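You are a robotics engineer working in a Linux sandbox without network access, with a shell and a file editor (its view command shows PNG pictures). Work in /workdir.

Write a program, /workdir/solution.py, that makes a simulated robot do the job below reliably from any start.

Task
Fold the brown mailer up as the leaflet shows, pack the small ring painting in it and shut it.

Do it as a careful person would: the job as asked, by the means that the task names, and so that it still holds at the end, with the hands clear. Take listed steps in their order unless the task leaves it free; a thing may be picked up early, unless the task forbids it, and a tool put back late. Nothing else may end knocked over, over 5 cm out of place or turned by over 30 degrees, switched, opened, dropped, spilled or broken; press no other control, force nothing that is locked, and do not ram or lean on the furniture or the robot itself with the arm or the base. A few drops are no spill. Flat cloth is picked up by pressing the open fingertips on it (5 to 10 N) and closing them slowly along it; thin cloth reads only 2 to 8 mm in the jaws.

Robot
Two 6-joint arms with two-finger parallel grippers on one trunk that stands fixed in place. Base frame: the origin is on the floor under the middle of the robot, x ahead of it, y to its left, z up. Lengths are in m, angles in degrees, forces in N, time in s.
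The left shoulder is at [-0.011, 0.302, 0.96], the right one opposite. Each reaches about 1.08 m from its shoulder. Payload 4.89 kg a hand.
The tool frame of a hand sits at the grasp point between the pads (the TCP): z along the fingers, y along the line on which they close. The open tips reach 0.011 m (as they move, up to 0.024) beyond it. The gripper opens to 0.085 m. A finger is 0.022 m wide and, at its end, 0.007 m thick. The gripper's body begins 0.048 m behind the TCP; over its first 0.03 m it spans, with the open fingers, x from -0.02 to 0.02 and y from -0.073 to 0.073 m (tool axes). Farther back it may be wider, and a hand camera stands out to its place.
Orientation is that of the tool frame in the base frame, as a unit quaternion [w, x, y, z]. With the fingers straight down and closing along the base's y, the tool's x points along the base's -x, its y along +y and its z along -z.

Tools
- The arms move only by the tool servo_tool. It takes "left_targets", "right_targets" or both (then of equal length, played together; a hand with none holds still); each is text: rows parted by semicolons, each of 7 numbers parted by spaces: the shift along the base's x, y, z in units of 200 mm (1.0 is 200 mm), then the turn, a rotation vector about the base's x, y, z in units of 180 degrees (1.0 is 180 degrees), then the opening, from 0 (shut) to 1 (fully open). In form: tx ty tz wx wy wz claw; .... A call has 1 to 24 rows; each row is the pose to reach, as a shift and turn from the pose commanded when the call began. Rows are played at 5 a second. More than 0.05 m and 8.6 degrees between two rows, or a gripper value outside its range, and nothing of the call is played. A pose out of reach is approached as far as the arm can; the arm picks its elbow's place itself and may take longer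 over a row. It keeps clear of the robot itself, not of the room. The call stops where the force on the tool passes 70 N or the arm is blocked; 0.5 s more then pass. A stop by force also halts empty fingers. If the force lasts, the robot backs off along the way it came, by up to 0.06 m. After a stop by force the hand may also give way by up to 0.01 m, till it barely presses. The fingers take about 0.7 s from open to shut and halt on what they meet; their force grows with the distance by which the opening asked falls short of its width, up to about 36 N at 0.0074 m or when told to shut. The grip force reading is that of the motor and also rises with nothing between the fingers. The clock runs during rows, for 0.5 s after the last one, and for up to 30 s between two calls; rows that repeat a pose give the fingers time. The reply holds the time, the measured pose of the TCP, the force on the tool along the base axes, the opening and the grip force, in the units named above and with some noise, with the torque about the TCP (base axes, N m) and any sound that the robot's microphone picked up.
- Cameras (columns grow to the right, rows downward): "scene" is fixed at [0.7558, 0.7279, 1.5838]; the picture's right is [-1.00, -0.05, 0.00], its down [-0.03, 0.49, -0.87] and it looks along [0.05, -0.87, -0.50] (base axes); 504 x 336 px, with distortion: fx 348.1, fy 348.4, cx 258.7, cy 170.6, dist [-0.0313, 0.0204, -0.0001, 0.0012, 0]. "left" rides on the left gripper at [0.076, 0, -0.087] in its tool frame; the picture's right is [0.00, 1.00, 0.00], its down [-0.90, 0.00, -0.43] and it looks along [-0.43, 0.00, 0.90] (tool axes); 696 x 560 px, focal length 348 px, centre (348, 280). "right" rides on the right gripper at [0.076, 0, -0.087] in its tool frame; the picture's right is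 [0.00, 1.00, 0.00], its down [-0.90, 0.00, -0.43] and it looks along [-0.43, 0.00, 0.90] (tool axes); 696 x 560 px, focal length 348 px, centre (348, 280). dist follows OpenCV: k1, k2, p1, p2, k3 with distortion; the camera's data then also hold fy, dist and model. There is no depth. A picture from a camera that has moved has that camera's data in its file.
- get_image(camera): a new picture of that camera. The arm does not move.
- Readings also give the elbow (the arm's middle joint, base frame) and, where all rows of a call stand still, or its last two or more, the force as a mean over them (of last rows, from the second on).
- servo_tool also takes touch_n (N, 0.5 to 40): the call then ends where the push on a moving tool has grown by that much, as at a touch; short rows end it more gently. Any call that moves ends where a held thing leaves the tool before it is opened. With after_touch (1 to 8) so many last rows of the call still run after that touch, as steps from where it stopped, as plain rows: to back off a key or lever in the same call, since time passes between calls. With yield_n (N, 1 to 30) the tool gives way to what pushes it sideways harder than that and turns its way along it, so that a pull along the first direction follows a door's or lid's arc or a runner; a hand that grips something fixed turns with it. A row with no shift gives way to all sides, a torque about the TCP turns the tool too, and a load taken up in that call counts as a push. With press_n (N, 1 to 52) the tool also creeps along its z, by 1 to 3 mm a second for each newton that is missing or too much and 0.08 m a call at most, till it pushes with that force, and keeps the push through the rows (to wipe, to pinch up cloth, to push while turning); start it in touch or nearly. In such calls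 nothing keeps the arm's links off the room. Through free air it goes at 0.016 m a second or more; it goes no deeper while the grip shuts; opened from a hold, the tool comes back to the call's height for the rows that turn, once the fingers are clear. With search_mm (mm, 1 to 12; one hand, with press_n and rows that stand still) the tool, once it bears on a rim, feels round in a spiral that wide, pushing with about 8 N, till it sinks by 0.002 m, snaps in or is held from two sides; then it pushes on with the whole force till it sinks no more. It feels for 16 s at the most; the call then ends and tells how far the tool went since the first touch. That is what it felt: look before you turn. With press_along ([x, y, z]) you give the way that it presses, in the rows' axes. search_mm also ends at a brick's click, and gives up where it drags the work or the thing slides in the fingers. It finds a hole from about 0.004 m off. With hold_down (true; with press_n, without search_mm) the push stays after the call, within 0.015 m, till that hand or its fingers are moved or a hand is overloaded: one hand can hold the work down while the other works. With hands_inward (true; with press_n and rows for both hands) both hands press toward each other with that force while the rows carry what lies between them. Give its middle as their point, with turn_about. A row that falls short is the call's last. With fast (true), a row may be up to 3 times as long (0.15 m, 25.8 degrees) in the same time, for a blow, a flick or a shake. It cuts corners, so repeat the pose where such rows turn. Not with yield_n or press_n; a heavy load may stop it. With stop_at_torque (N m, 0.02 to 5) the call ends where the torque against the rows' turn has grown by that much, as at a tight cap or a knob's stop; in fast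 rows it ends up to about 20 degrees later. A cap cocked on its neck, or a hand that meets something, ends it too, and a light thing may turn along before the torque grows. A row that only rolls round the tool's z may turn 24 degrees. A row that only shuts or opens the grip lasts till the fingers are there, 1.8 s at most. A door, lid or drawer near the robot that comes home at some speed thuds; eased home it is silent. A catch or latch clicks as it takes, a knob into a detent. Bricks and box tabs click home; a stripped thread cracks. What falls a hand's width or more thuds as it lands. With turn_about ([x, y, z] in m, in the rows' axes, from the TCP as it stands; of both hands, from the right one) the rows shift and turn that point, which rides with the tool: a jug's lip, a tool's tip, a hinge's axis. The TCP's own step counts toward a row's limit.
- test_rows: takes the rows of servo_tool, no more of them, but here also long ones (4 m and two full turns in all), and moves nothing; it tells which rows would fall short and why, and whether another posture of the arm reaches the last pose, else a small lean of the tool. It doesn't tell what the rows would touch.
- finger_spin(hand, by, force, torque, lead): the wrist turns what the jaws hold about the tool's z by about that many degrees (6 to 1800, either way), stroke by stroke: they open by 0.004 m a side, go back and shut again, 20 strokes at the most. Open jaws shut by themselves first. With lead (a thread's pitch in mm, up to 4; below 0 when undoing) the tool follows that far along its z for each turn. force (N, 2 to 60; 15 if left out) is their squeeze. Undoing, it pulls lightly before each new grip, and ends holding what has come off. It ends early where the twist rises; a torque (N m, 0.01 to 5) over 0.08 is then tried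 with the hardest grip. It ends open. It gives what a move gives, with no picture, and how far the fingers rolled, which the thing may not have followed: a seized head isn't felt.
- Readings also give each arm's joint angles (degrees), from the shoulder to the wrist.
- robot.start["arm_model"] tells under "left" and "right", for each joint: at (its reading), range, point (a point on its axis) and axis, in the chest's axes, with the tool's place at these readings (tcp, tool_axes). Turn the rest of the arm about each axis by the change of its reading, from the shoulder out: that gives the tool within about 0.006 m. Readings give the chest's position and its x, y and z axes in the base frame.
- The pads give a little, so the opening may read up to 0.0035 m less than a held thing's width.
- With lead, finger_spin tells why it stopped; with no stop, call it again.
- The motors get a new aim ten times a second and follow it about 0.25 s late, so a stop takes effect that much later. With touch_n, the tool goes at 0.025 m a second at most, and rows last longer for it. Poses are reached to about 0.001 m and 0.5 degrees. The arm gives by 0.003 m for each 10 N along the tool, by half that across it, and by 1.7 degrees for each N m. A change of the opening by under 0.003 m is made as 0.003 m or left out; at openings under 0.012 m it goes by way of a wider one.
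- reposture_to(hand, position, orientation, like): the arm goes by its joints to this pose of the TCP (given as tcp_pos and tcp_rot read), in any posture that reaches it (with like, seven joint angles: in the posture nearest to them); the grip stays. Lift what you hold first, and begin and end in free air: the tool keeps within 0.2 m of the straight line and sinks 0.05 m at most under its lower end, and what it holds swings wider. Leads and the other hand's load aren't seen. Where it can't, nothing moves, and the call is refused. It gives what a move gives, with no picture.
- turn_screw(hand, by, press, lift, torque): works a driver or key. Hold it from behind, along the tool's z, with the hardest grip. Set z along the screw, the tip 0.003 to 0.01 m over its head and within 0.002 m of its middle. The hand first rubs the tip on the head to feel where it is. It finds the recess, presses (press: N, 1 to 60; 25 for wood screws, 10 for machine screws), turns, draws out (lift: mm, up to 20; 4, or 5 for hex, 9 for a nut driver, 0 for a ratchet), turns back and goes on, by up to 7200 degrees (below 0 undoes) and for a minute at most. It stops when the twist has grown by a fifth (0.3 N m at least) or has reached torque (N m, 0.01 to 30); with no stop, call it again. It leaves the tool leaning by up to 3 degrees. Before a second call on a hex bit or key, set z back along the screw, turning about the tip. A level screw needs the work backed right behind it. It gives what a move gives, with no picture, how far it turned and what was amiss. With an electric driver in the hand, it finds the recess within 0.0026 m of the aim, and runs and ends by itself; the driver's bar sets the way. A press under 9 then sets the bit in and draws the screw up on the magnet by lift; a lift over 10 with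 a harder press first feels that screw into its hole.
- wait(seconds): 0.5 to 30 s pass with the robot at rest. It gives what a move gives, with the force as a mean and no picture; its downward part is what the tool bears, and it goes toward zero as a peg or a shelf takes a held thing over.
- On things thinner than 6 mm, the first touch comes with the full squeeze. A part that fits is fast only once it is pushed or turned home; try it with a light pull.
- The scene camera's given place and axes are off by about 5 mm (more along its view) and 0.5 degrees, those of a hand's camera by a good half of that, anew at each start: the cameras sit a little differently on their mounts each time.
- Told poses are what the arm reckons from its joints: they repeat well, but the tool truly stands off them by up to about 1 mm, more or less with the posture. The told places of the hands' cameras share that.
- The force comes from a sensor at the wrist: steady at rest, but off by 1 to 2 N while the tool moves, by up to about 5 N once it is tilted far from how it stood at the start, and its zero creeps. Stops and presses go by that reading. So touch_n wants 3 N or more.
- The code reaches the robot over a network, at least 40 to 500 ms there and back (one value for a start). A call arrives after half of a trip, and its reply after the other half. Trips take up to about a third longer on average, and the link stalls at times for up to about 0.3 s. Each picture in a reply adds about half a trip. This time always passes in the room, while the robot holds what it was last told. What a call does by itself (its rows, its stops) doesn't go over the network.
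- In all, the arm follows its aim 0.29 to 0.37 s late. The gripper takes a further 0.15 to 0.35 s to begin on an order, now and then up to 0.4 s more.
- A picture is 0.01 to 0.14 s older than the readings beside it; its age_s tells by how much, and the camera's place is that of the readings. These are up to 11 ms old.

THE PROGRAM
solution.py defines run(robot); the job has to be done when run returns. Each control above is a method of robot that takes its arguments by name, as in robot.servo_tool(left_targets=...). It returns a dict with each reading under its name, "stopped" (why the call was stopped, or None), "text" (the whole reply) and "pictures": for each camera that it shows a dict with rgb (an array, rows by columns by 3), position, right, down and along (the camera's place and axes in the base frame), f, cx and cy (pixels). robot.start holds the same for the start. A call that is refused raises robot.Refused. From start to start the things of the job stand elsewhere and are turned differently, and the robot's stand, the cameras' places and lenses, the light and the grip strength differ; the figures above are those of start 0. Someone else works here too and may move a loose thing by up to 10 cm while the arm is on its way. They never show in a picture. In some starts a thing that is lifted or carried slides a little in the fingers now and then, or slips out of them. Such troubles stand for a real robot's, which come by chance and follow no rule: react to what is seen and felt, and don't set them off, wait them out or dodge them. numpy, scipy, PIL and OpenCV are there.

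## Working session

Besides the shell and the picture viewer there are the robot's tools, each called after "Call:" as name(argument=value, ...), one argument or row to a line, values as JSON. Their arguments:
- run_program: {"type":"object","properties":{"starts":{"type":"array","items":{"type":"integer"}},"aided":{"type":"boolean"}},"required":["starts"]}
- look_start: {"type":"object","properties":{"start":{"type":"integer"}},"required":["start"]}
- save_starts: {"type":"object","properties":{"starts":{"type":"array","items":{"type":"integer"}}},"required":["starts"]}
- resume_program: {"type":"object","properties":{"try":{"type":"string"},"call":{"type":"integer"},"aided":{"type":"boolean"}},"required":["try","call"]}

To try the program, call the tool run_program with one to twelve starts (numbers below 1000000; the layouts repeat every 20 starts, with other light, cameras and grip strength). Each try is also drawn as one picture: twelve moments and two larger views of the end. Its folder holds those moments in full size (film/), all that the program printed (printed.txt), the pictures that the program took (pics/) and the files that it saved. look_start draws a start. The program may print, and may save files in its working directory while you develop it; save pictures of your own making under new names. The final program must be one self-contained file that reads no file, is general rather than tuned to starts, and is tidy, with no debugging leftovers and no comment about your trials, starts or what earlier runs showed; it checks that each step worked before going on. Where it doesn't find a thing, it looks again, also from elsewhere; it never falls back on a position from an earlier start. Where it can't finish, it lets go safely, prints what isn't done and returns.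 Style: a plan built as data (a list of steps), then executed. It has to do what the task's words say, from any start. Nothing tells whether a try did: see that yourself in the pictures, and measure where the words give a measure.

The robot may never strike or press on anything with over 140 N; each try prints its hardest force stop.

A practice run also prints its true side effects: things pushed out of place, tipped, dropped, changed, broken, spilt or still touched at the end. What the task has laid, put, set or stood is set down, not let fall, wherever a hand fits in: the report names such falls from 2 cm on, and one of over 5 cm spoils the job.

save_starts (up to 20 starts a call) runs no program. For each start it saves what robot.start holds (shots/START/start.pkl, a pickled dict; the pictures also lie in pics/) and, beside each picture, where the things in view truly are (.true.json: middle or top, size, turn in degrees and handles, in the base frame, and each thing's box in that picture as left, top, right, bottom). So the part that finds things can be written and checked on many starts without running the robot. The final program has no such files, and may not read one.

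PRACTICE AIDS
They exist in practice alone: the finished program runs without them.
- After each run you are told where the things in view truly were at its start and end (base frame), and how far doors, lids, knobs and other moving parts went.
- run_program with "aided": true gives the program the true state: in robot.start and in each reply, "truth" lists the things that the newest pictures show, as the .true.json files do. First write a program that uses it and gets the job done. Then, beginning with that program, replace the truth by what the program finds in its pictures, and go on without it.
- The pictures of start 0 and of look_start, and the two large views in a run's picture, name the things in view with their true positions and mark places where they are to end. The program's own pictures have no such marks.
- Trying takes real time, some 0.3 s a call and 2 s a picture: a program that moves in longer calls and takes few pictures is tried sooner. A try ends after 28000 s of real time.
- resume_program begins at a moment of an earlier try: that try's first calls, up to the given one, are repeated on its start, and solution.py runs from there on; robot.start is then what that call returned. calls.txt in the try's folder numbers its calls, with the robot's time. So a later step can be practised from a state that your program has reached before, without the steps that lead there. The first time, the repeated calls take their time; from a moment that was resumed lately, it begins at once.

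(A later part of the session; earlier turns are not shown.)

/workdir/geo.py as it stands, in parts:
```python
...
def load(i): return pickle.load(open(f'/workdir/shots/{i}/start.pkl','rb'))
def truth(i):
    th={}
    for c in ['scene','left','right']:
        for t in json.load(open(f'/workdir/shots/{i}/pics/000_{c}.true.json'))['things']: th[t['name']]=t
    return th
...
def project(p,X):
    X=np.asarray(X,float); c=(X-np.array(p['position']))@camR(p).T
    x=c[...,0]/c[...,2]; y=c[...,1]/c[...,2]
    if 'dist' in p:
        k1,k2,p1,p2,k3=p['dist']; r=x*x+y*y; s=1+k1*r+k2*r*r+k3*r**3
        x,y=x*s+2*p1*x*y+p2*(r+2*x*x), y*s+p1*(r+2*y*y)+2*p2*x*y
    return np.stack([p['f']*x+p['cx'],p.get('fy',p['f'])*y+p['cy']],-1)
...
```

```bash
cd /workdir; ls -R runs/002_start0 | head -70; cat runs/002_start0/calls.txt | cut -c1-200
```

```text
runs/002_start0:
calls.txt
film
film.png
pics
printed.txt
solution.py

runs/002_start0/film:
00_0s.png
01_0s.png
02_6s.png
03_6s.png
04_6s.png
05_13s.png
06_13s.png
07_13s.png
08_13s.png
09_13s.png
10_13s.png
11_13s.png

runs/002_start0/pics:
000_left.json
000_left.png
000_right.json
000_right.png
000_scene.json
000_scene.png
002_right.json
002_right.png
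004_right.json
004_right.png
007_right.json
007_right.png
009_right.json
009_right.png
011_right.json
011_right.png
014_right.json
014_right.png
015_scene.json
015_scene.png
1 2.5 s servo_tool
2 2.5 s get_image
3 4.2 s servo_tool
4 4.3 s get_image
5 6.1 s servo_tool
6 6.2 s get_image
7 9.3 s servo_tool
8 9.4 s get_image
9 10.8 s servo_tool
10 10.9 s get_image
11 12.8 s servo_tool
12 12.9 s get_image
13 13.1 s get_image
```

View /workdir/runs/002_start0/film.png

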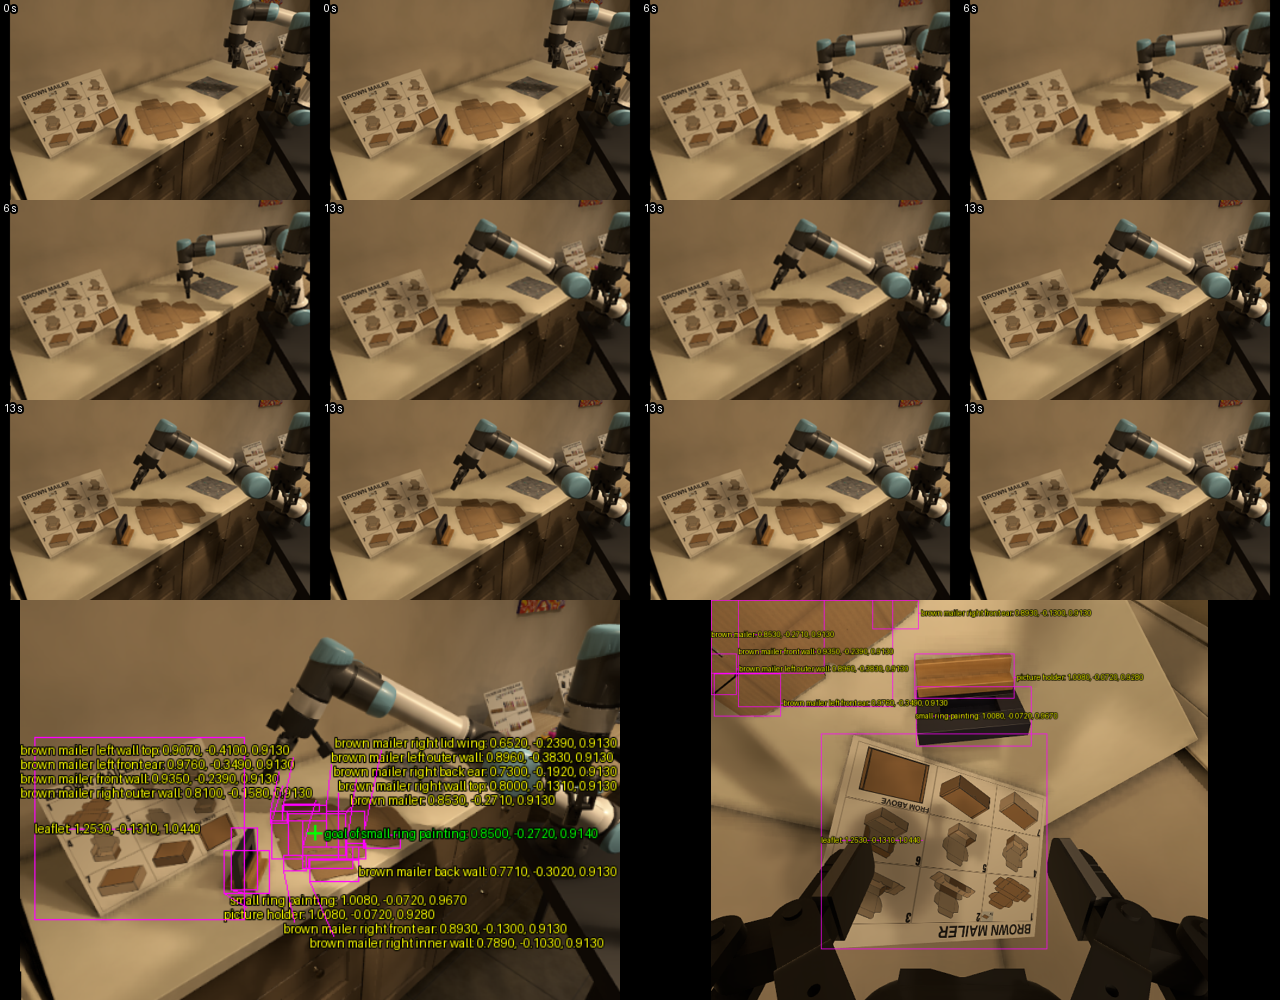

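```bash
cd /workdir; python3 -c "
import cv2,numpy as np
im=cv2.imread('runs/002_start0/pics/014_right.png')
c=im[180:500,140:480][::-1,::-1]
cv2.imwrite('v/leaf.png',cv2.resize(c,None,fx=4,fy=4,interpolation=cv2.INTER_CUBIC))
ims=[cv2.imread(f'runs/002_start0/pics/{n}_right.png') for n in ('002','004','007','009')]
cv2.imwrite('v/a.png',np.vstack([np.hstack(ims[:2]),np.hstack(ims[2:])]))
"
```

```text
(no output)
```

View /workdir/v/leaf.png

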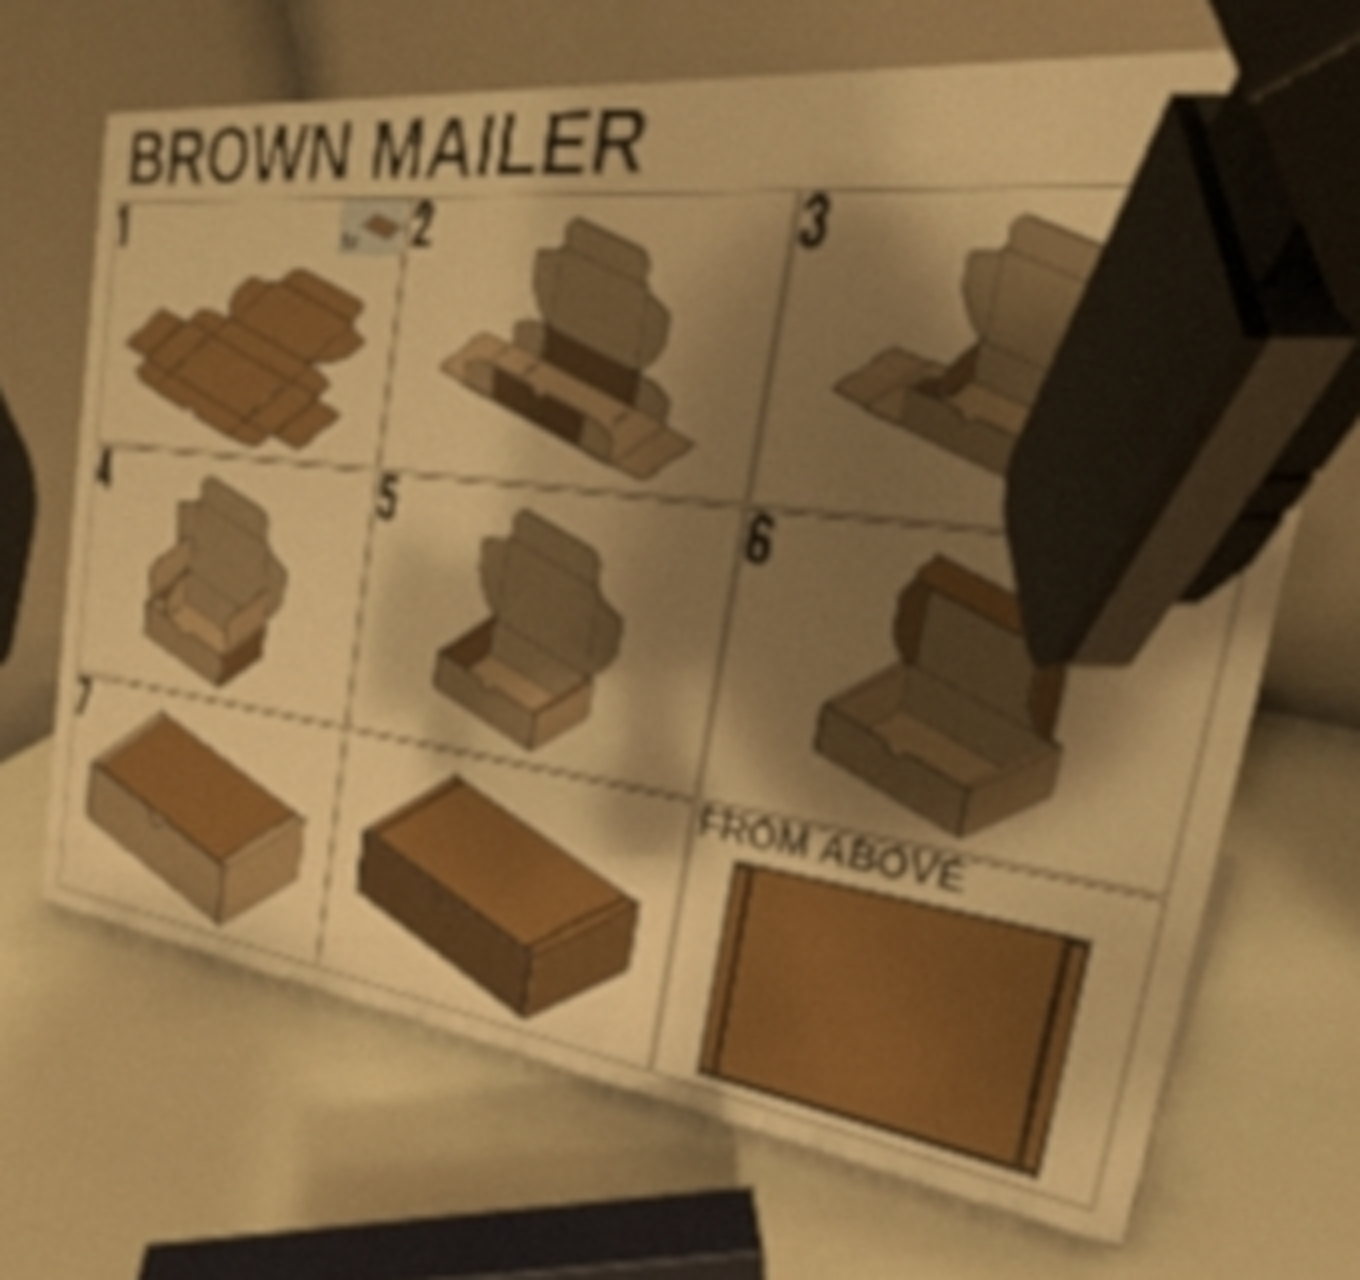

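View /workdir/v/a.png

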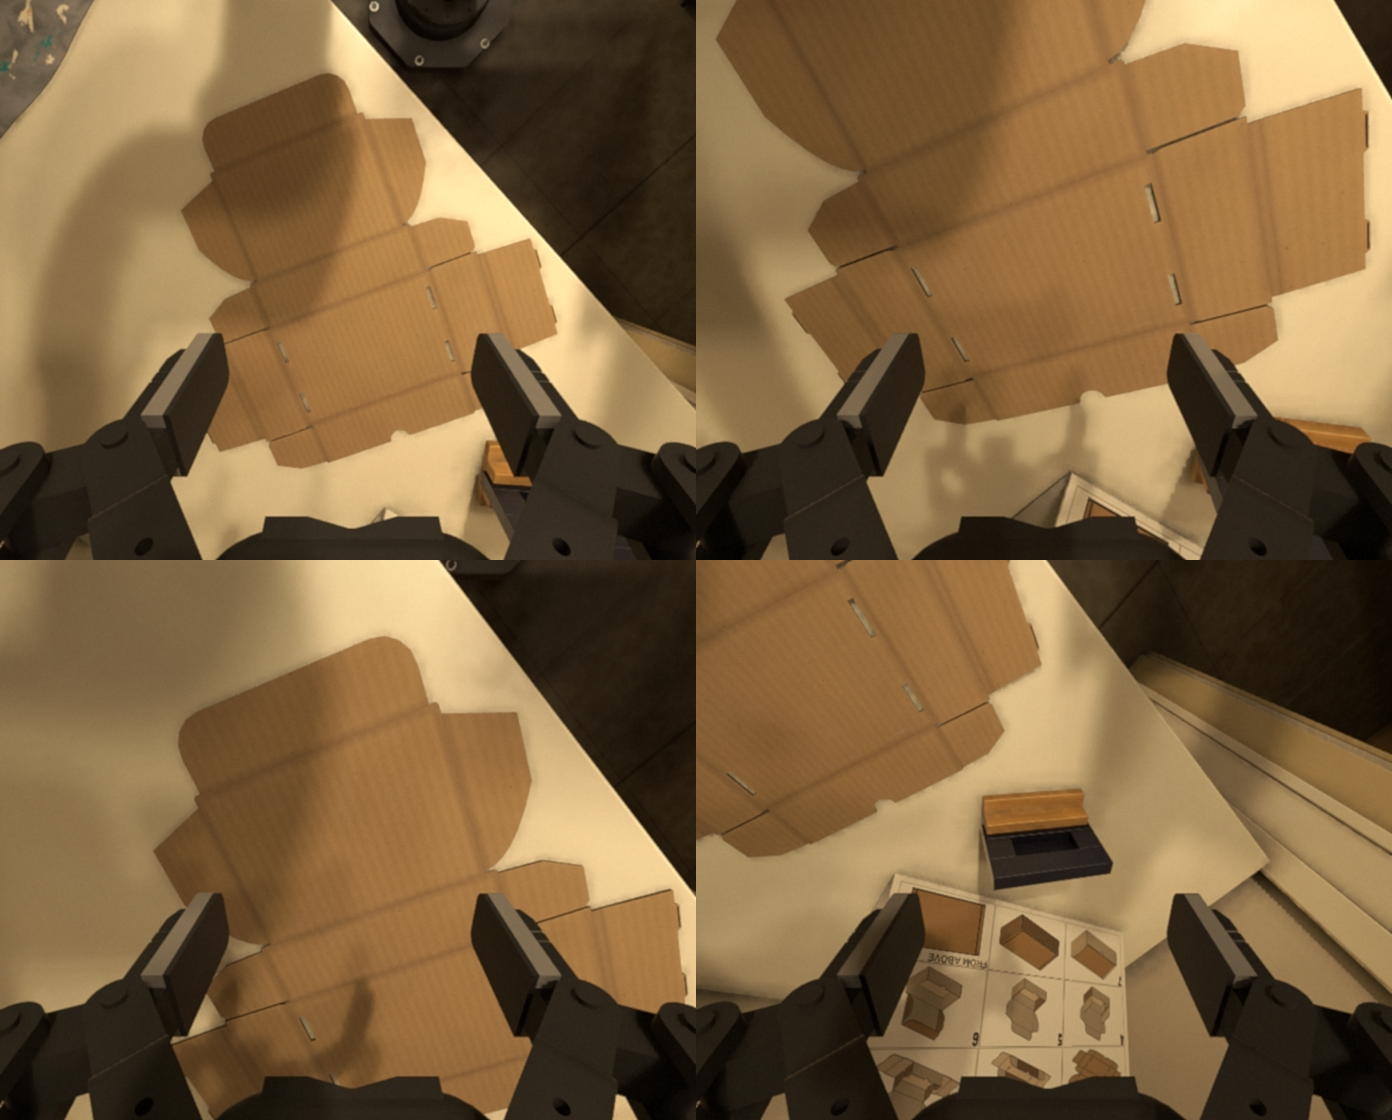

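```bash
cd /workdir; cat >> geo.py <<'EOF'
def loadpic(path):
    p=json.load(open(path+'.json')); p['rgb']=cv2.imread(path+'.png')[...,::-1].copy(); return p
def boxortho(p,c,yaw,z,u0=-0.22,u1=0.22,v0=-0.14,v1=0.31,res=0.0003):
    a=np.radians(yaw); U=np.array([np.cos(a),np.sin(a),0]); V=np.array([-np.sin(a),np.cos(a),0])
    us=np.arange(u0,u1,res); vs=np.arange(v1,v0,-res)
    P=np.array([c[0],c[1],z])+us[None,:,None]*U+vs[:,None,None]*V
    uv=project(p,P).astype(np.float32)
    return cv2.remap(p['rgb'],uv[...,0],uv[...,1],cv2.INTER_CUBIC)
EOF
python3 -c "
from geo import *
import json
# relative geometry from truth, averaged
acc={}
for i in range(20):
    th=truth(i); m=th['brown mailer']; a=np.radians(m['yaw']); R=np.array([[np.cos(a),np.sin(a)],[-np.sin(a),np.cos(a)]])
    for k,t in th.items():
        if k.startswith('brown mailer '):
            for f in ('centre','pivot','handles','top'):
                if f in t: 
                    v=np.array(t[f]).reshape(-1,3)[0]
                    acc.setdefault((k,f),[]).append(np.r_[R@(v[:2]-m['centre'][:2]),v[2]])
for k,v in sorted(acc.items()): print(k,len(v),np.round(np.mean(v,0)*1000,1))
for n in ('002','004','007'):
    p=loadpic(f'runs/002_start0/pics/{n}_right')
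    o=boxortho(p,(0.853,-0.271),111,0.9135)[...,::-1].copy()
    for u in np.arange(-0.2,0.21,0.02):
        x=int((u+0.22)/0.0003); cv2.line(o,(x,0),(x,15),(255,0,0),1); cv2.putText(o,'%d'%round(u*1000),(x-12,30),0,0.45,(255,0,0),1)
    for v in np.arange(-0.12,0.31,0.02):
        y=int((0.31-v)/0.0003); cv2.line(o,(0,y),(15,y),(255,0,0),1); cv2.putText(o,'%d'%round(v*1000),(18,y+4),0,0.45,(255,0,0),1)
    cv2.imwrite(f'v/o{n}.png',o)
"
```

```text
('brown mailer back wall', 'centre') 11 [3.000e-01 8.820e+01 9.129e+02]
('brown mailer back wall', 'pivot') 11 [3.000e-01 6.130e+01 9.129e+02]
('brown mailer front wall', 'centre') 10 [-1.000e-01 -8.770e+01  9.128e+02]
('brown mailer front wall', 'pivot') 10 [ 1.000e-01 -6.160e+01  9.128e+02]
('brown mailer inside', 'top') 20 [1.00e-01 4.10e+00 9.14e+02]
('brown mailer left back ear', 'centre') 6 [-116.4   86.9  913. ]
('brown mailer left back ear', 'handles') 6 [-138.6   82.9  913. ]
('brown mailer left back ear', 'pivot') 6 [-89.5  88.8 913. ]
('brown mailer left front ear', 'centre') 5 [-117.   -86.8  913. ]
('brown mailer left front ear', 'handles') 5 [-139.1  -83.   913. ]
('brown mailer left front ear', 'pivot') 5 [-89.9 -88.7 913. ]
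('brown mailer left inner wall', 'centre') 3 [-1.79e+02  1.00e-01  9.13e+02]
('brown mailer left inner wall', 'handles') 3 [-1.973e+02  2.000e-01  9.130e+02]
('brown mailer left inner wall', 'pivot') 3 [-1.531e+02  1.000e-01  9.130e+02]
('brown mailer left lid wing', 'centre') 6 [-101.1  176.1  913. ]
('brown mailer left lid wing', 'handles') 6 [-118.   189.7  913. ]
('brown mailer left lid wing', 'pivot') 6 [-81.9 172.9 913. ]
('brown mailer left outer wall', 'centre') 4 [-1.199e+02  3.000e-01  9.130e+02]
('brown mailer left outer wall', 'pivot') 4 [-9.30e+01  2.00e-01  9.13e+02]
('brown mailer left wall top', 'centre') 3 [-1.495e+02  2.000e-01  9.130e+02]
('brown mailer left wall top', 'pivot') 3 [-1.461e+02  6.000e-01  9.130e+02]
('brown mailer lid', 'centre') 8 [4.000e-01 1.744e+02 9.130e+02]
('brown mailer lid', 'pivot') 8 [4.000e-01 1.146e+02 9.130e+02]
('brown mailer right back ear', 'centre') 14 [117.1  86.7 912.9]
('brown mailer right back ear', 'handles') 14 [139.6  82.6 912.9]
('brown mailer right back ear', 'pivot') 14 [ 90.1  88.7 912.9]
('brown mailer right front ear', 'centre') 16 [116.9 -87.  912.9]
('brown mailer right front ear', 'handles') 16 [139.2 -82.8 912.9]
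('brown mailer right front ear', 'pivot') 16 [ 89.8 -88.8 912.9]
('brown mailer right inner wall', 'centre') 16 [ 1.794e+02 -3.000e-01  9.129e+02]
('brown mailer right inner wall', 'handles') 16 [ 1.974e+02 -4.000e-01  9.128e+02]
('brown mailer right inner wall', 'pivot') 16 [ 1.531e+02 -3.000e-01  9.129e+02]
('brown mailer right lid wing', 'centre') 12 [101.6 176.4 913. ]
('brown mailer right lid wing', 'handles') 12 [118. 190. 913.]
('brown mailer right lid wing', 'pivot') 12 [ 82.1 172.8 913. ]
('brown mailer right outer wall', 'centre') 16 [ 1.200e+02 -1.000e-01  9.129e+02]
('brown mailer right outer wall', 'pivot') 16 [ 93.4  -0.  912.9]
('brown mailer right wall top', 'centre') 15 [149.9  -0.  912.9]
('brown mailer right wall top', 'pivot') 15 [ 1.462e+02 -3.000e-01  9.129e+02]
('brown mailer tuck flap', 'centre') 7 [2.000e-01 2.570e+02 9.121e+02]
('brown mailer tuck flap', 'handles') 7 [5.000e-01 2.721e+02 9.120e+02]
('brown mailer tuck flap', 'pivot') 7 [3.000e-01 2.338e+02 9.123e+02]
```

View /workdir/v/o004.png

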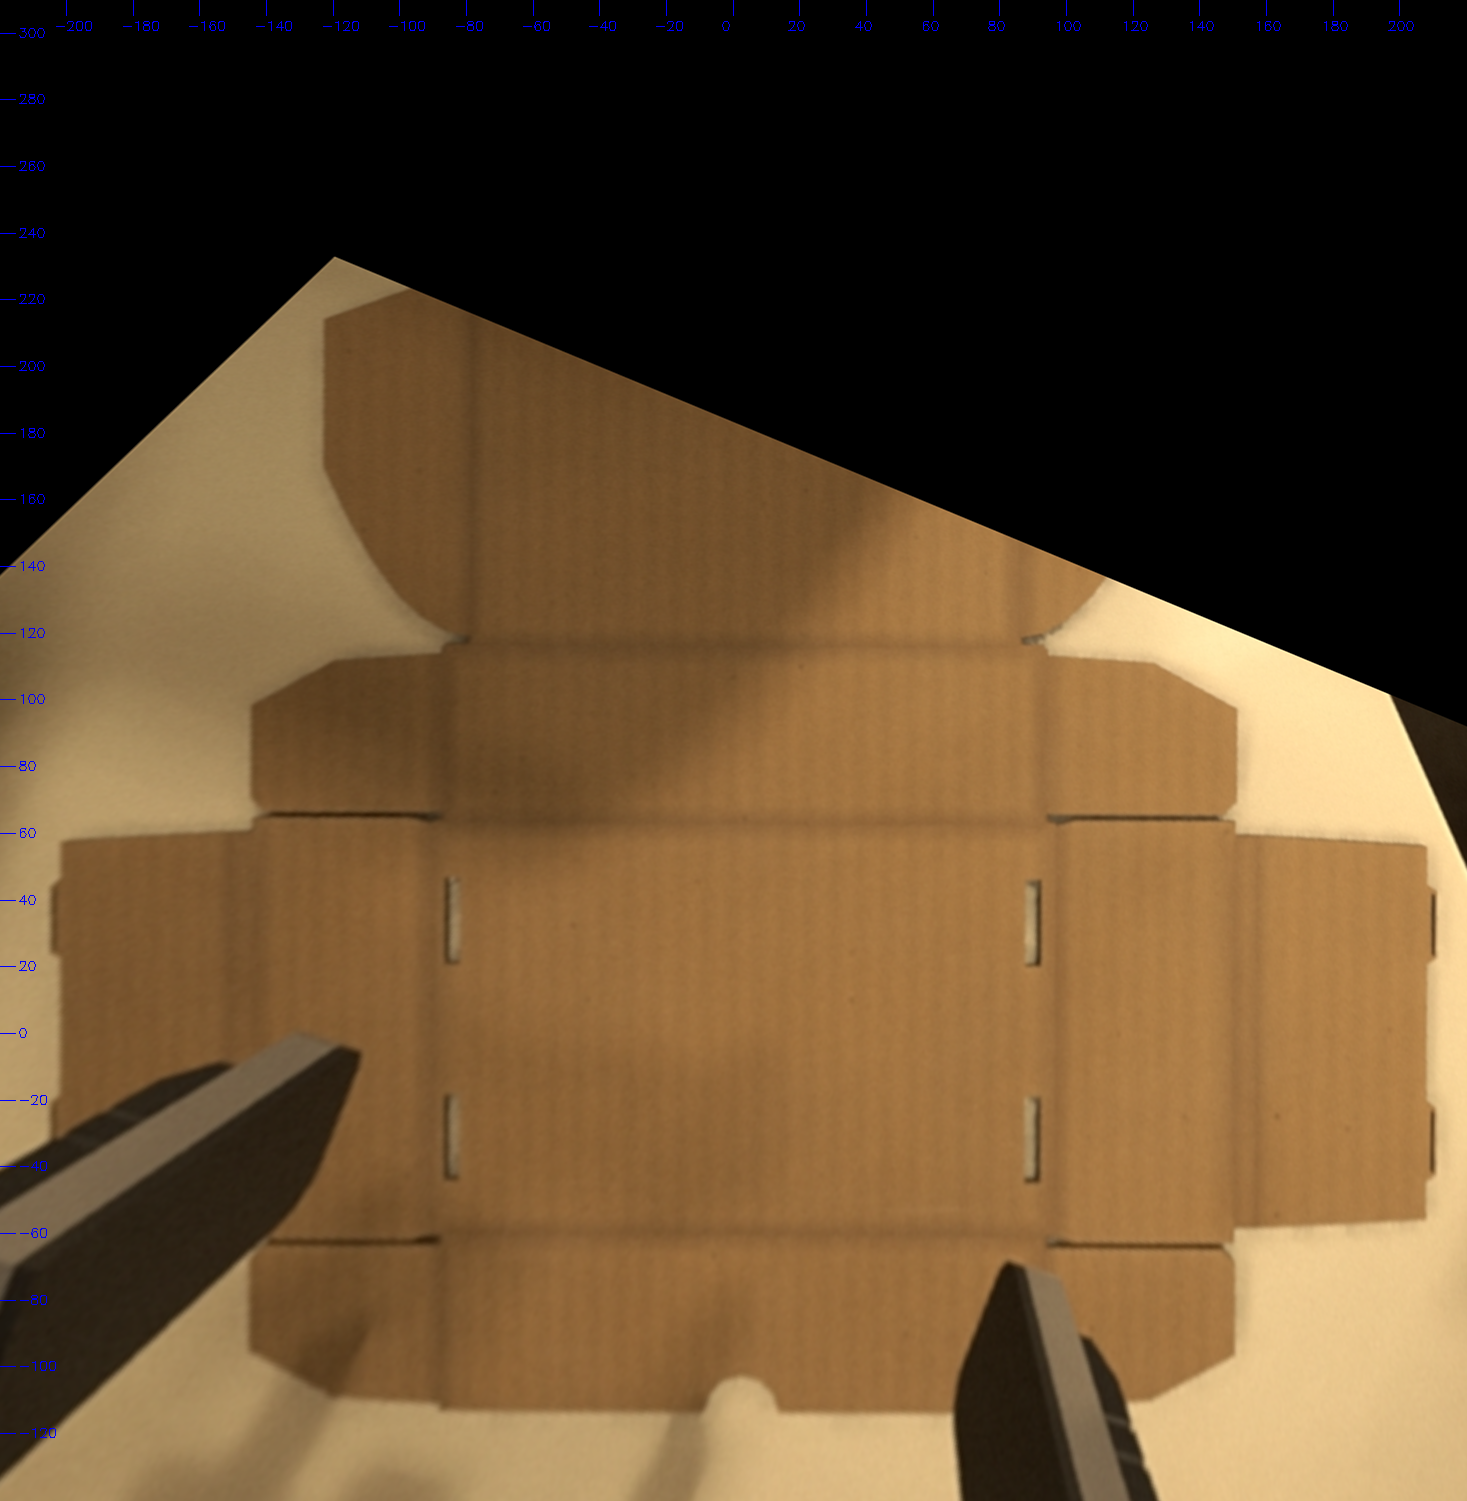

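View /workdir/v/o007.png

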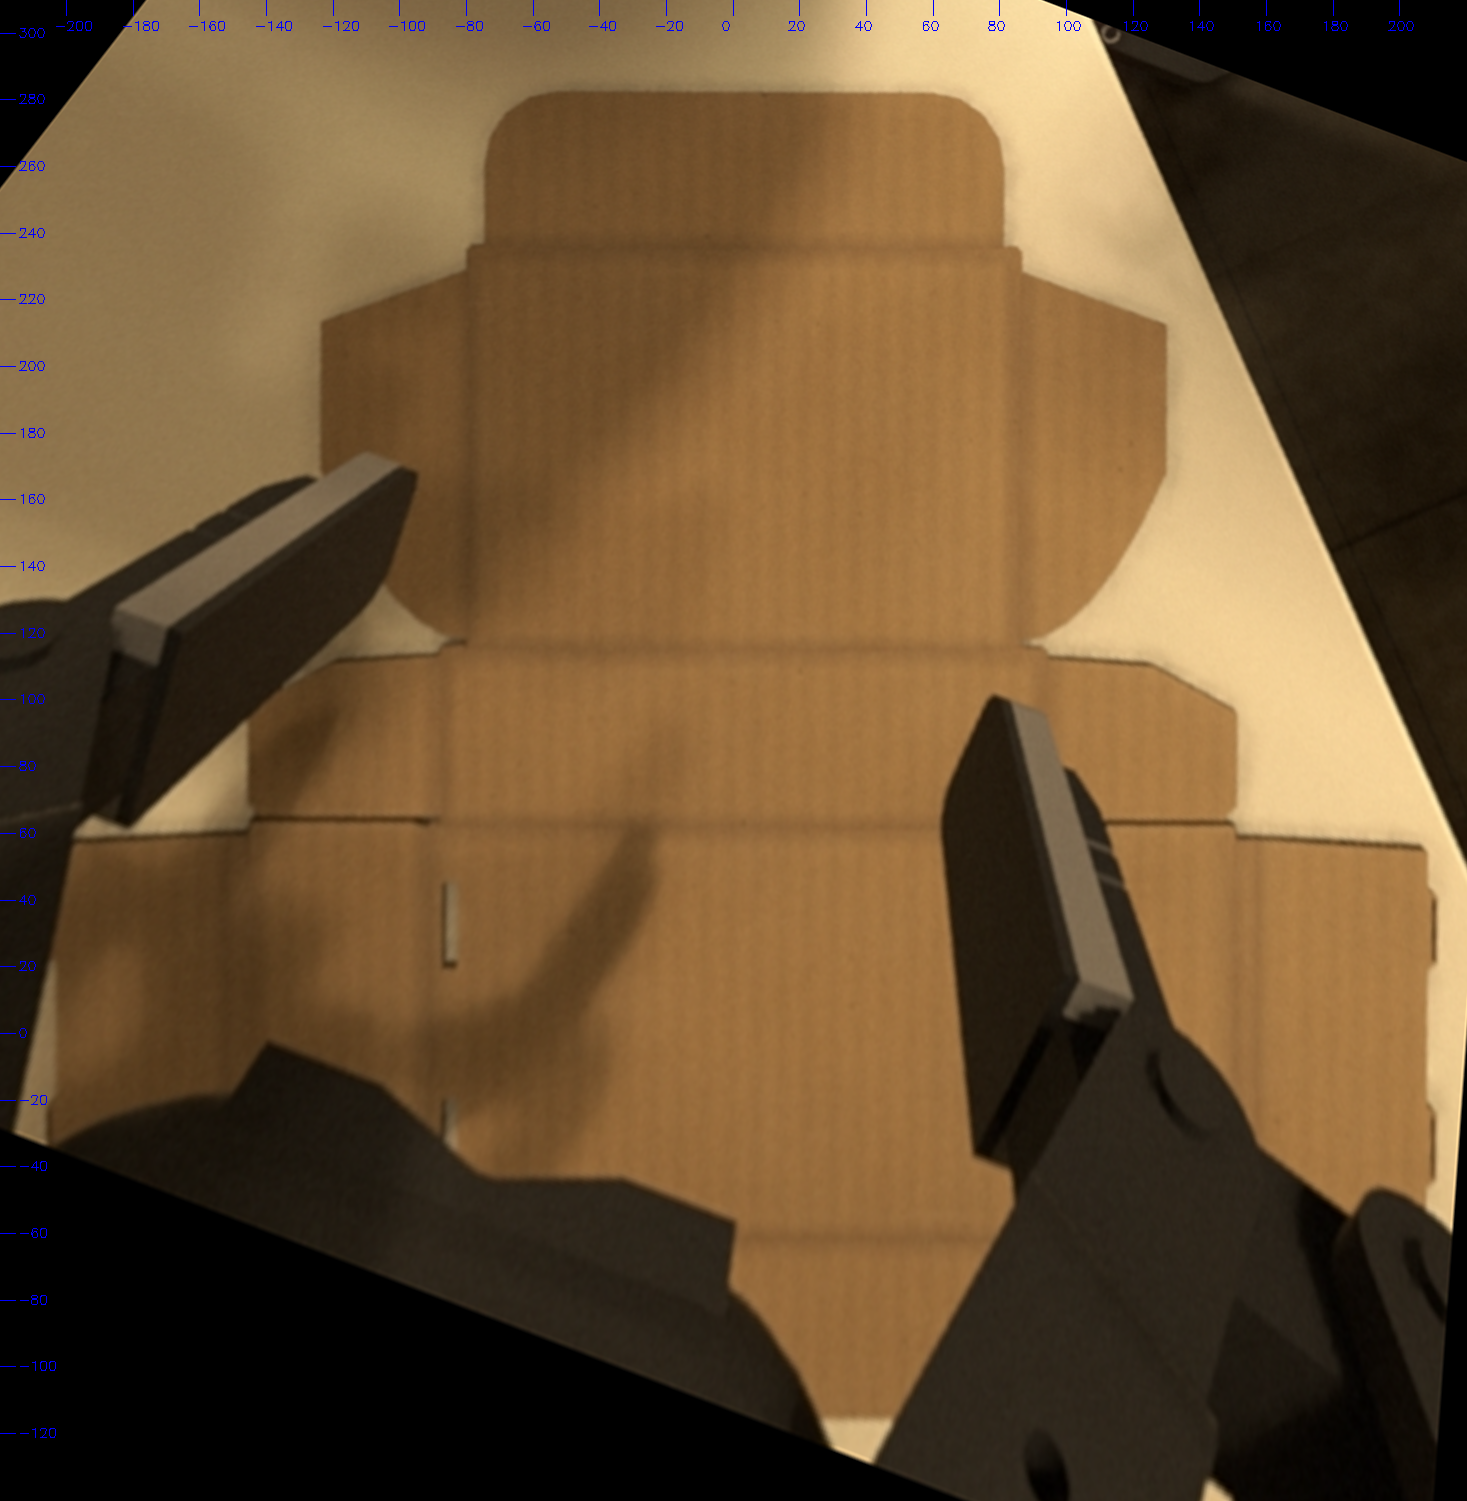

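```bash
cd /workdir; cat > base0.py <<'EOF'
import numpy as np, cv2, time, json
from scipy.spatial.transform import Rotation as Rot
np.set_printoptions(suppress=True,precision=4,linewidth=200)
Z=np.array([0,0,1.0])
def unit(v):
    v=np.asarray(v,float); return v/np.linalg.norm(v)
def quat2R(q): return Rot.from_quat([q[1],q[2],q[3],q[0]]).as_matrix()
def rot(axis,deg): return Rot.from_rotvec(unit(axis)*np.radians(deg)).as_matrix()
def frame(z,x):
    z=unit(z); x=np.asarray(x,float); x=unit(x-z*(x@z)); return np.c_[x,np.cross(z,x),z]
def tip(w): return 0.011-0.044+np.sqrt(0.0575**2-(w/2-0.0057)**2)
class Rig:
    def __init__(s,robot):
        s.r=robot; s.last=robot.start; s.claw={h:min(1,robot.start[h+'_gripper_width']/0.085) for h in('left','right')}
        s.cmd={h:s.pose(h) for h in('left','right')}
    def pose(s,h): return np.array(s.last[h+'_tcp_pos']),quat2R(s.last[h+'_tcp_rot'])
    def path(s,h,way,step=0.045,ang=8,say=True,**kw):
        "way: list of (p,R,claw)"
        rows=[]; p0,R0=s.cmd[h]; c=s.claw[h]
        for p,R,cl in way:
            p=np.array(p,float); R=R0 if R is None else R; c=c if cl is None else cl
            w=Rot.from_matrix(R@R0.T).as_rotvec(); d=p-p0
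            n=int(max(1,np.ceil(np.linalg.norm(d)/step),np.ceil(np.degrees(np.linalg.norm(w))/ang)))
            rows+=[(p0+d*k/n,Rot.from_rotvec(w*k/n).as_matrix()@R0,c) for k in range(1,n+1)]
            p0,R0=p,R
        for i in range(0,len(rows),24):
            p0,R0=s.cmd[h]; ch=rows[i:i+24]
            txt=';'.join('%.5f %.5f %.5f %.5f %.5f %.5f %.4f'%(*((p-p0)/0.2),*(Rot.from_matrix(R@R0.T).as_rotvec()/np.pi),c) for p,R,c in ch)
            s.last=s.r.servo_tool(**{h+'_targets':txt},**kw); s.claw[h]=ch[-1][2]
            short=[k for k in s.last if 'out of reach' in k]
            if short: print('SHORT',s.last[short[0]])
            s.cmd[h]=s.pose(h) if (s.last['stopped'] or short or 'press_n' in kw) else ch[-1][:2]
            if s.last['stopped']: break
        p1,R1=s.pose(h)
        if say: print(h,'err',np.round((p1-p)*1000,1),round(np.degrees(np.linalg.norm(Rot.from_matrix(R@R1.T).as_rotvec())),1),'F',s.last[h+'_ft_force'],s.last['stopped'],'t',s.last['t'],s.last[h+'_joint angles'],s.last.get('sound',''))
        return s.last
    def move(s,h,p,R=None,claw=None,**kw): return s.path(h,[(p,R,claw)],**kw)
    def look(s,h,eye,target,up):
        al=unit(np.array(target)-eye); dn=-np.array(up,float); dn=unit(dn-al*(dn@al)); rt=np.cross(dn,al)
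        C=np.c_[rt,dn,al]; Ct=np.c_[[0,1,0],[-0.9027,0,-0.4303],[-0.4303,0,0.9027]]
        R=C@Ct.T; p=np.array(eye)-R@np.array([0.076,0,-0.087])
        s.move(h,p,R); return s.r.get_image(camera=h)
def things(r):
    t=r['truth']; t=t['things'] if isinstance(t,dict) else t
    return {x['name']:x for x in t}
def angles(r):
    T=things(r); m=T.get('brown mailer',{})
    return str({k[13:]:v['now'] for k,v in T.items() if 'now' in v and abs(v['now'])>0.5})+' '+str((m.get('centre'),m.get('yaw'),m.get('tilt')))
EOF
cat base0.py > solution.py; cat >> solution.py <<'EOF'
def run(robot):
    g=Rig(robot)
    T=things(robot.start); m=T['brown mailer']; a=np.radians(m['yaw']); U=np.array([np.cos(a),np.sin(a),0]); V=np.cross(Z,U)
    C=np.array([*m['centre'][:2],0.9115])
    B=lambda u,v,z: C+(u*U+v*V+z*Z)/1000
    # left: hold, leaning to the left
    RL=frame([0.1,-0.7,-0.7],[0,0,1])
    g.move('left',B(-30,30,80)-RL[:,2]*tip(0),RL,0)
    g.move('left',B(-30,30,22)-RL[:,2]*tip(0),RL,0)
    g.move('left',B(-30,30,0)-RL[:,2]*tip(0),RL,0,touch_n=4)
    print(g.last['text'])
    p,R=g.cmd['left']
    g.path('left',[(p,R,0)]*4,press_n=12,press_along=[0,0,-1],hold_down=True)
    print(g.last['text'])
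    # right: finger's side against the front wall's edge
    RR=frame(-Z,-V)
    g.move('right',B(45,-135,80+24),RR,0)
    g.move('right',B(45,-135,10+24),RR,0)
    g.move('right',B(45,-135,-5+24),RR,0,touch_n=3)
    p,R=g.pose('right'); print('touch z',p[2]-tip(0))
    robot.get_image(camera='right');robot.get_image(camera='left')
    z=(p[2]-0.9115)*1000+0.7
    for v in (-130,-127,-126,-125,-124,-123):
        g.path('right',[(B(45,v,z),RR,0)]*3)
    print(angles(robot.get_image(camera='right')))
    for v,dz in ((-123,2),(-122.5,4),(-122,7),(-121,10),(-120,14),(-118,18)):
        r=g.path('right',[(B(45,v,z+dz),RR,0)]*3); print(angles(r))
    print(angles(robot.get_image(camera='right')))
    robot.get_image(camera='left')
EOF
```

```text
(no output)
```

Call:
run_program(
  starts=[9],
  aided=true,
)

```text
start 9: the program ran to its end; ended at 35 s after 24 calls; force stops 0; side effects: art box is still touched; picture: runs/003_start9/film.png
truly, at the start (base frame, m): brown mailer middle [0.745, -0.001, 0.913], turned -56.0 degrees; small ring painting middle [0.812, 0.344, 0.967], turned -177.0 degrees; brown mailer inside top [0.748, 0.001, 0.914], turned -56.0 degrees; brown mailer left front ear middle [0.608, 0.048, 0.913], turned to -0.0 degrees (shut 90.0, open 0.0); brown mailer front wall middle [0.672, -0.05, 0.913], turned to -0.0 degrees (shut 90.0, open 0.0); brown mailer left inner wall middle [0.646, 0.148, 0.913], turned to 0.0 degrees (shut 90.0, open 0.0); brown mailer right front ear middle [0.738, -0.147, 0.913], turned to -0.0 degrees (shut 90.0, open 0.0); brown mailer left outer wall middle [0.678, 0.098, 0.913], turned to -0.0 degrees (shut 90.0, open 0.0); brown mailer left wall top middle [0.662, 0.123, 0.913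], turned to -0.0 degrees (shut 90.0, open 0.0); brown mailer left back ear middle [0.752, 0.144, 0.913], turned to -0.0 degrees (shut 90.0, open 0.0); brown mailer right outer wall middle [0.812, -0.101, 0.913], turned to -0.0 degrees (shut 90.0, open 0.0)
truly, at the end (base frame, m): brown mailer middle [0.747, 0.0, 0.912], turned -55.0 degrees; small ring painting middle [0.812, 0.344, 0.967], turned -177.0 degrees; brown mailer inside top [0.75, 0.002, 0.914], turned -55.0 degrees; brown mailer front wall middle [0.675, -0.05, 0.913], turned to 1.3 degrees (shut 90.0, open 0.0); brown mailer back wall middle [0.82, 0.05, 0.912], turned to 0.0 degrees (shut 90.0, open 0.0); brown mailer left outer wall middle [0.679, 0.098, 0.913], turned to 0.0 degrees (shut 90.0, open 0.0); brown mailer left back ear middle [0.752, 0.145, 0.913], turned to 0.0 degrees (shut 90.0, open 0.0); brown mailer right front ear middle [0.743, -0.146, 0.913], turned to 0.0 degrees (shut 90.0, open 0.0); brown mailer left wall top middle [0.662, 0.123, 0.913], turned to -0.0 degrees (shut 90.0, open 0.0); brown mailer left inner wall middle [0.645, 0.147, 0.913], turned to -0.0 degrees (shut 90.0, open 0.0); brown mailer left front ear middle [0.609, 0.046, 0.913], turned to 0.0 degrees (shut 90.0, open 0.0); brown mailer lid middle [0.89, 0.099, 0.912], turned to -0.0 degrees (shut 90.0, open 0.0); brown mailer right outer wall middle [0.816, -0.099, 0.913], turned to 0.0 degrees (shut 90.0, open 0.0); brown mailer left lid wing middle [0.834, 0.184, 0.913], turned to 0.0 degrees (shut 90.0, open 0.0); brown mailer right wall top middle [0.833, -0.123, 0.913], turned to -0.0 degrees (shut 90.0, open 0.0); brown mailer right back ear middle [0.885, -0.047, 0.913], turned to 0.0 degrees (shut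 90.0, open 0.0)
truly, parts that move: brown mailer left front ear turns from 90 (shut) to 0 (open) degrees: -0 at the start, -0 to -0 on the way, 0 at the end; brown mailer front wall turns from 90 (shut) to 0 (open) degrees: -0 at the start, -0 to 1.3 on the way, 1.3 at the end; brown mailer left inner wall turns from 90 (shut) to 0 (open) degrees: 0 at the start, 0 to 0 on the way, -0 at the end; brown mailer right front ear turns from 90 (shut) to 0 (open) degrees: -0 at the start, -0 to -0 on the way, 0 at the end; brown mailer left outer wall turns from 90 (shut) to 0 (open) degrees: -0 at the start, -0 to -0 on the way, 0 at the end; brown mailer left wall top turns from 90 (shut) to 0 (open) degrees: -0 at the start, -0 to -0 on the way, -0 at the end; brown mailer left back ear turns from 90 (shut) to 0 (open) degrees: -0 at the start, -0 to -0 on the way, 0 at the end; brown mailer right outer wall turns from 90 (shut) to 0 (open) degrees: -0 at the start, -0 to -0 on the way, 0 at the end
52
right_grip_force: 0.0
right_joint angles: [24.0, 1.7, 0.0, 82.8, 84.6, 90.0, 24.0]
right_elbow: [0.0689, -0.4081, 1.385]
left joints allow a turn about the tool's z of: [280.0, -60.0]
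chest position: [-0.0003, 0.0001, 0.9599]
chest axes: [[1.0, 0.0, 0.0003], [0.0, 1.0, 0.0], [-0.0003, 0.0, 1.0]]
right err [-0.6 -0.4 -0.3] 0.2 F [0.6, -0.5, 0.5] None t 10.8 [15.6, 24.6, 0.0, 78.4, 102.9, 90.1, -18.4] 
right err [-0.  -0.6  0.9] 0.2 F [-0.2, -0.5, 0.2] None t 12.2 [15.6, 27.5, 0.0, 84.8, 112.2, 90.2, -18.3] 
right err [-0.7 -0.1  4.5] 0.2 F [0.8, -0.1, 1.2] stopped in row 1 (right hand): the force on the tool changed by as much as was asked; the commanded pose now lies on the row's line, as far along as the tool got t 13.9 [15.7, 28.0, 0.0, 85.7, 113.7, 90.2, -18.3] 
touch z 0.9107832192447006
right err [ 0.4 -0.5 -0.2] 0.4 F [0.1, -0.4, 0.2] None t 16.4 [15.6, 28.5, 0.0, 85.0, 113.9, 89.9, -18.3] 
right err [ 0.4 -0.3  0.1] 0.4 F [0.1, -0.1, 0.1] None t 17.9 [15.7, 28.9, 0.0, 84.4, 113.7, 89.9, -18.2] 
right err [-0.1 -0.   0.2] 0.4 F [-0.4, -0.3, 0.4] None t 19.5 [15.8, 29.0, 0.0, 84.3, 113.6, 89.9, -18.1] 
right err [-0.3 -0.7 -0.1] 0.3 F [-2.4, -2.1, 1.4] None t 21.1 [15.8, 29.1, 0.0, 84.0, 113.4, 90.0, -18.1] 
right err [-0.7 -0.8  0.1] 0.2 F [-3.2, -3.4, 0.5] None t 22.7 [15.9, 29.2, 0.0, 83.8, 113.2, 90.0, -18.0] 
right err [-0.4 -0.8  0.4] 0.2 F [-3.8, -4.7, 1.8] None t 24.3 [15.9, 29.4, 0.0, 83.5, 113.1, 90.1, -18.0] 
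{} ([0.746, -0.001, 0.912], -56.0, 0)
right err [-0.3 -1.  -0.7] 0.2 F [-2.5, -2.7, -0.6] None t 26.3 [15.9, 29.3, 0.0, 83.5, 113.0, 90.0, -18.1] 
{'front wall': 1.0} ([0.746, -0.001, 0.912], -56.0, 0)
right err [ 0.7  0.5 -0.4] 0.4 F [0.2, 0.0, 0.1] None t 27.9 [15.9, 29.3, 0.0, 83.2, 112.9, 89.9, -18.0] 
{'front wall': 1.3} ([0.747, 0.0, 0.912], -55.0, 0)
right err [-0.1  0.1 -0.2] 0.4 F [-0.2, -0.4, 0.0] None t 29.4 [15.9, 29.1, 0.0, 83.0, 112.5, 89.9, -18.0] 
{'front wall': 1.3} ([0.747, 0.0, 0.912], -55.0, 0)
right err [ 0.2 -0.3 -0. ] 0.4 F [0.1, 0.1, 0.1] None t 31.1 [15.9, 29.1, 0.0, 82.5, 112.0, 89.9, -18.0] 
{'front wall': 1.3} ([0.747, 0.0, 0.912], -55.0, 0)
right err [-0.1  0.1  0.3] 0.4 F [0.2, -0.1, 0.0] None t 32.6 [16.0, 29.0, 0.0, 82.0, 111.3, 89.9, -18.0] 
{'front wall': 1.3} ([0.747, 0.0, 0.912], -55.0, 0)
right err [ 0.1 -0.  -0.1] 0.4 F [0.1, -0.2, 0.2] None t 34.2 [16.0, 29.1, 0.0, 81.2, 110.7, 89.9, -17.9] 
{'front wall': 1.3} ([0.747, 0.0, 0.912], -55.0, 0)
{'front wall': 1.3} ([0.747, 0.0, 0.912], -55.0, 0)
```

```bash
cd /workdir; head -50 runs/003_start9/printed.txt | cut -c1-260; python3 -c "
import cv2,numpy as np,glob
f=sorted(glob.glob('runs/003_start9/pics/*.png'))[3:]
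print(f)
ims=[cv2.imread(x) for x in f]
cv2.imwrite('v/a.png',np.vstack([np.hstack([ims[0],ims[1]]),np.hstack(ims[-2:])]))
"
```

```text
left err [-0.4  0.5 -0.5] 0.2 F [-0.1, 0.0, 1.7] None t 3.7 [4.9, 32.2, 0.0, 82.4, 127.1, 46.1, 108.1] 
left err [ 0.  -0.1  0.2] 0.1 F [0.1, 0.1, 2.2] None t 5.0 [4.9, 35.9, 0.0, 85.7, 134.4, 46.1, 108.2] 
left err [0.3 0.2 9.8] 0.1 F [-0.6, 0.1, 3.0] stopped in row 1 (left hand): the force on the tool changed by as much as was asked; the commanded pose now lies on the row's line, as far along as the tool got t 6.8 [4.9, 36.8, 0.0, 86.3, 135.9, 46.1, 108.2] 
t: 6.8
left_tcp_pos: [0.751, 0.0579, 0.9383]
left_tcp_rot: [0.253, 0.697, -0.604, 0.291]
left_ft_force: [-0.6, 0.1, 3.0]
left_wrist_torque: [0.17, -0.03, 0.11]
left_gripper_width: 0.0
left_grip_force: 15.6
left_joint angles: [4.9, 36.8, 0.0, 86.3, 135.9, 46.1, 108.2]
left_elbow: [0.3131, 0.391, 1.2999]
right_tcp_pos: [0.4651, -0.0927, 1.1801]
right_tcp_rot: [0.0, 0.0, 1.0, 0.0]
right_ft_force: [0.4, -0.1, 0.0]
right_wrist_torque: [0.0, 0.06, 0.0]
right_gripper_width: 0.0852
right_grip_force: 0.1
right_joint angles: [24.0, 1.7, 0.0, 82.8, 84.6, 90.0, 24.0]
right_elbow: [0.0689, -0.4081, 1.385]
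left joints allow a turn about the tool's z of: [280.0, -60.0]
chest position: [-0.0001, 0.0001, 0.9599]
chest axes: [[1.0, 0.0, 0.0], [0.0, 1.0, 0.0], [0.0, 0.0, 1.0]]
stopped in row 1 (left hand): the force on the tool changed by as much as was asked; the commanded pose now lies on the row's line, as far along as the tool got
left err [-0.1  0.2 -0.4] 0.4 F [-1.8, 0.2, 11.3] None t 8.6 [4.8, 36.9, 0.0, 86.5, 136.3, 45.8, 108.1] 
t: 8.6
left_tcp_pos: [0.7509, 0.0581, 0.9379]
left_tcp_rot: [0.254, 0.696, -0.604, 0.294]
left_ft_force: [-1.8, 0.2, 11.3]
left_mean force: [-1.45, 0.21, 9.13]
left_still pressing with: 12
left_wrist_torque: [0.09, 0.02, 0.11]
left_gripper_width: 0.0
left_grip_force: 16.4
left_joint angles: [4.8, 36.9, 0.0, 86.5, 136.3, 45.8, 108.1]
left_elbow: [0.3141, 0.3921, 1.3001]
right_tcp_pos: [0.4649, -0.0927, 1.1802]
right_tcp_rot: [0.001, 0.0, 1.0, 0.0]
right_ft_force: [0.2, 0.3, 0.2]
right_mean force: [0.3, 0.01, 0.47]
right_wrist_torque: [-0.05, 0.03, 0.0]
right_gripper_width: 0.0852
right_grip_force: 0.0
right_joint angles: [24.0, 1.7, 0.0, 82.8, 84.6, 90.0, 24.0]
right_elbow: [0.0689, -0.4081, 1.385]
left joints allow a turn about the tool's z of: [280.0, -60.0]
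chest position: [-0.0003, 0.0001, 0.9599]
chest axes: [[1.0, 0.0, 0.0003], [0.0, 1.0, 0.0], [-0.0003, 0.0, 1.0]]
right err [-0.6 -0.4 -0.3] 0.2 F [0.6, -0.5, 0.5] None t 10.8 [15.6, 24.6, 0.0, 78.4, 102.9, 90.1, -18.4] 
right err [-0.  -0.6  0.9] 0.2 F [-0.2, -0.5, 0.2] None t 12.2 [15.6, 27.5, 0.0, 84.8, 112.2, 90.2, -18.3] 
['runs/003_start9/pics/010_right.png', 'runs/003_start9/pics/011_left.png', 'runs/003_start9/pics/020_right.png', 'runs/003_start9/pics/029_right.png', 'runs/003_start9/pics/030_left.png']
```

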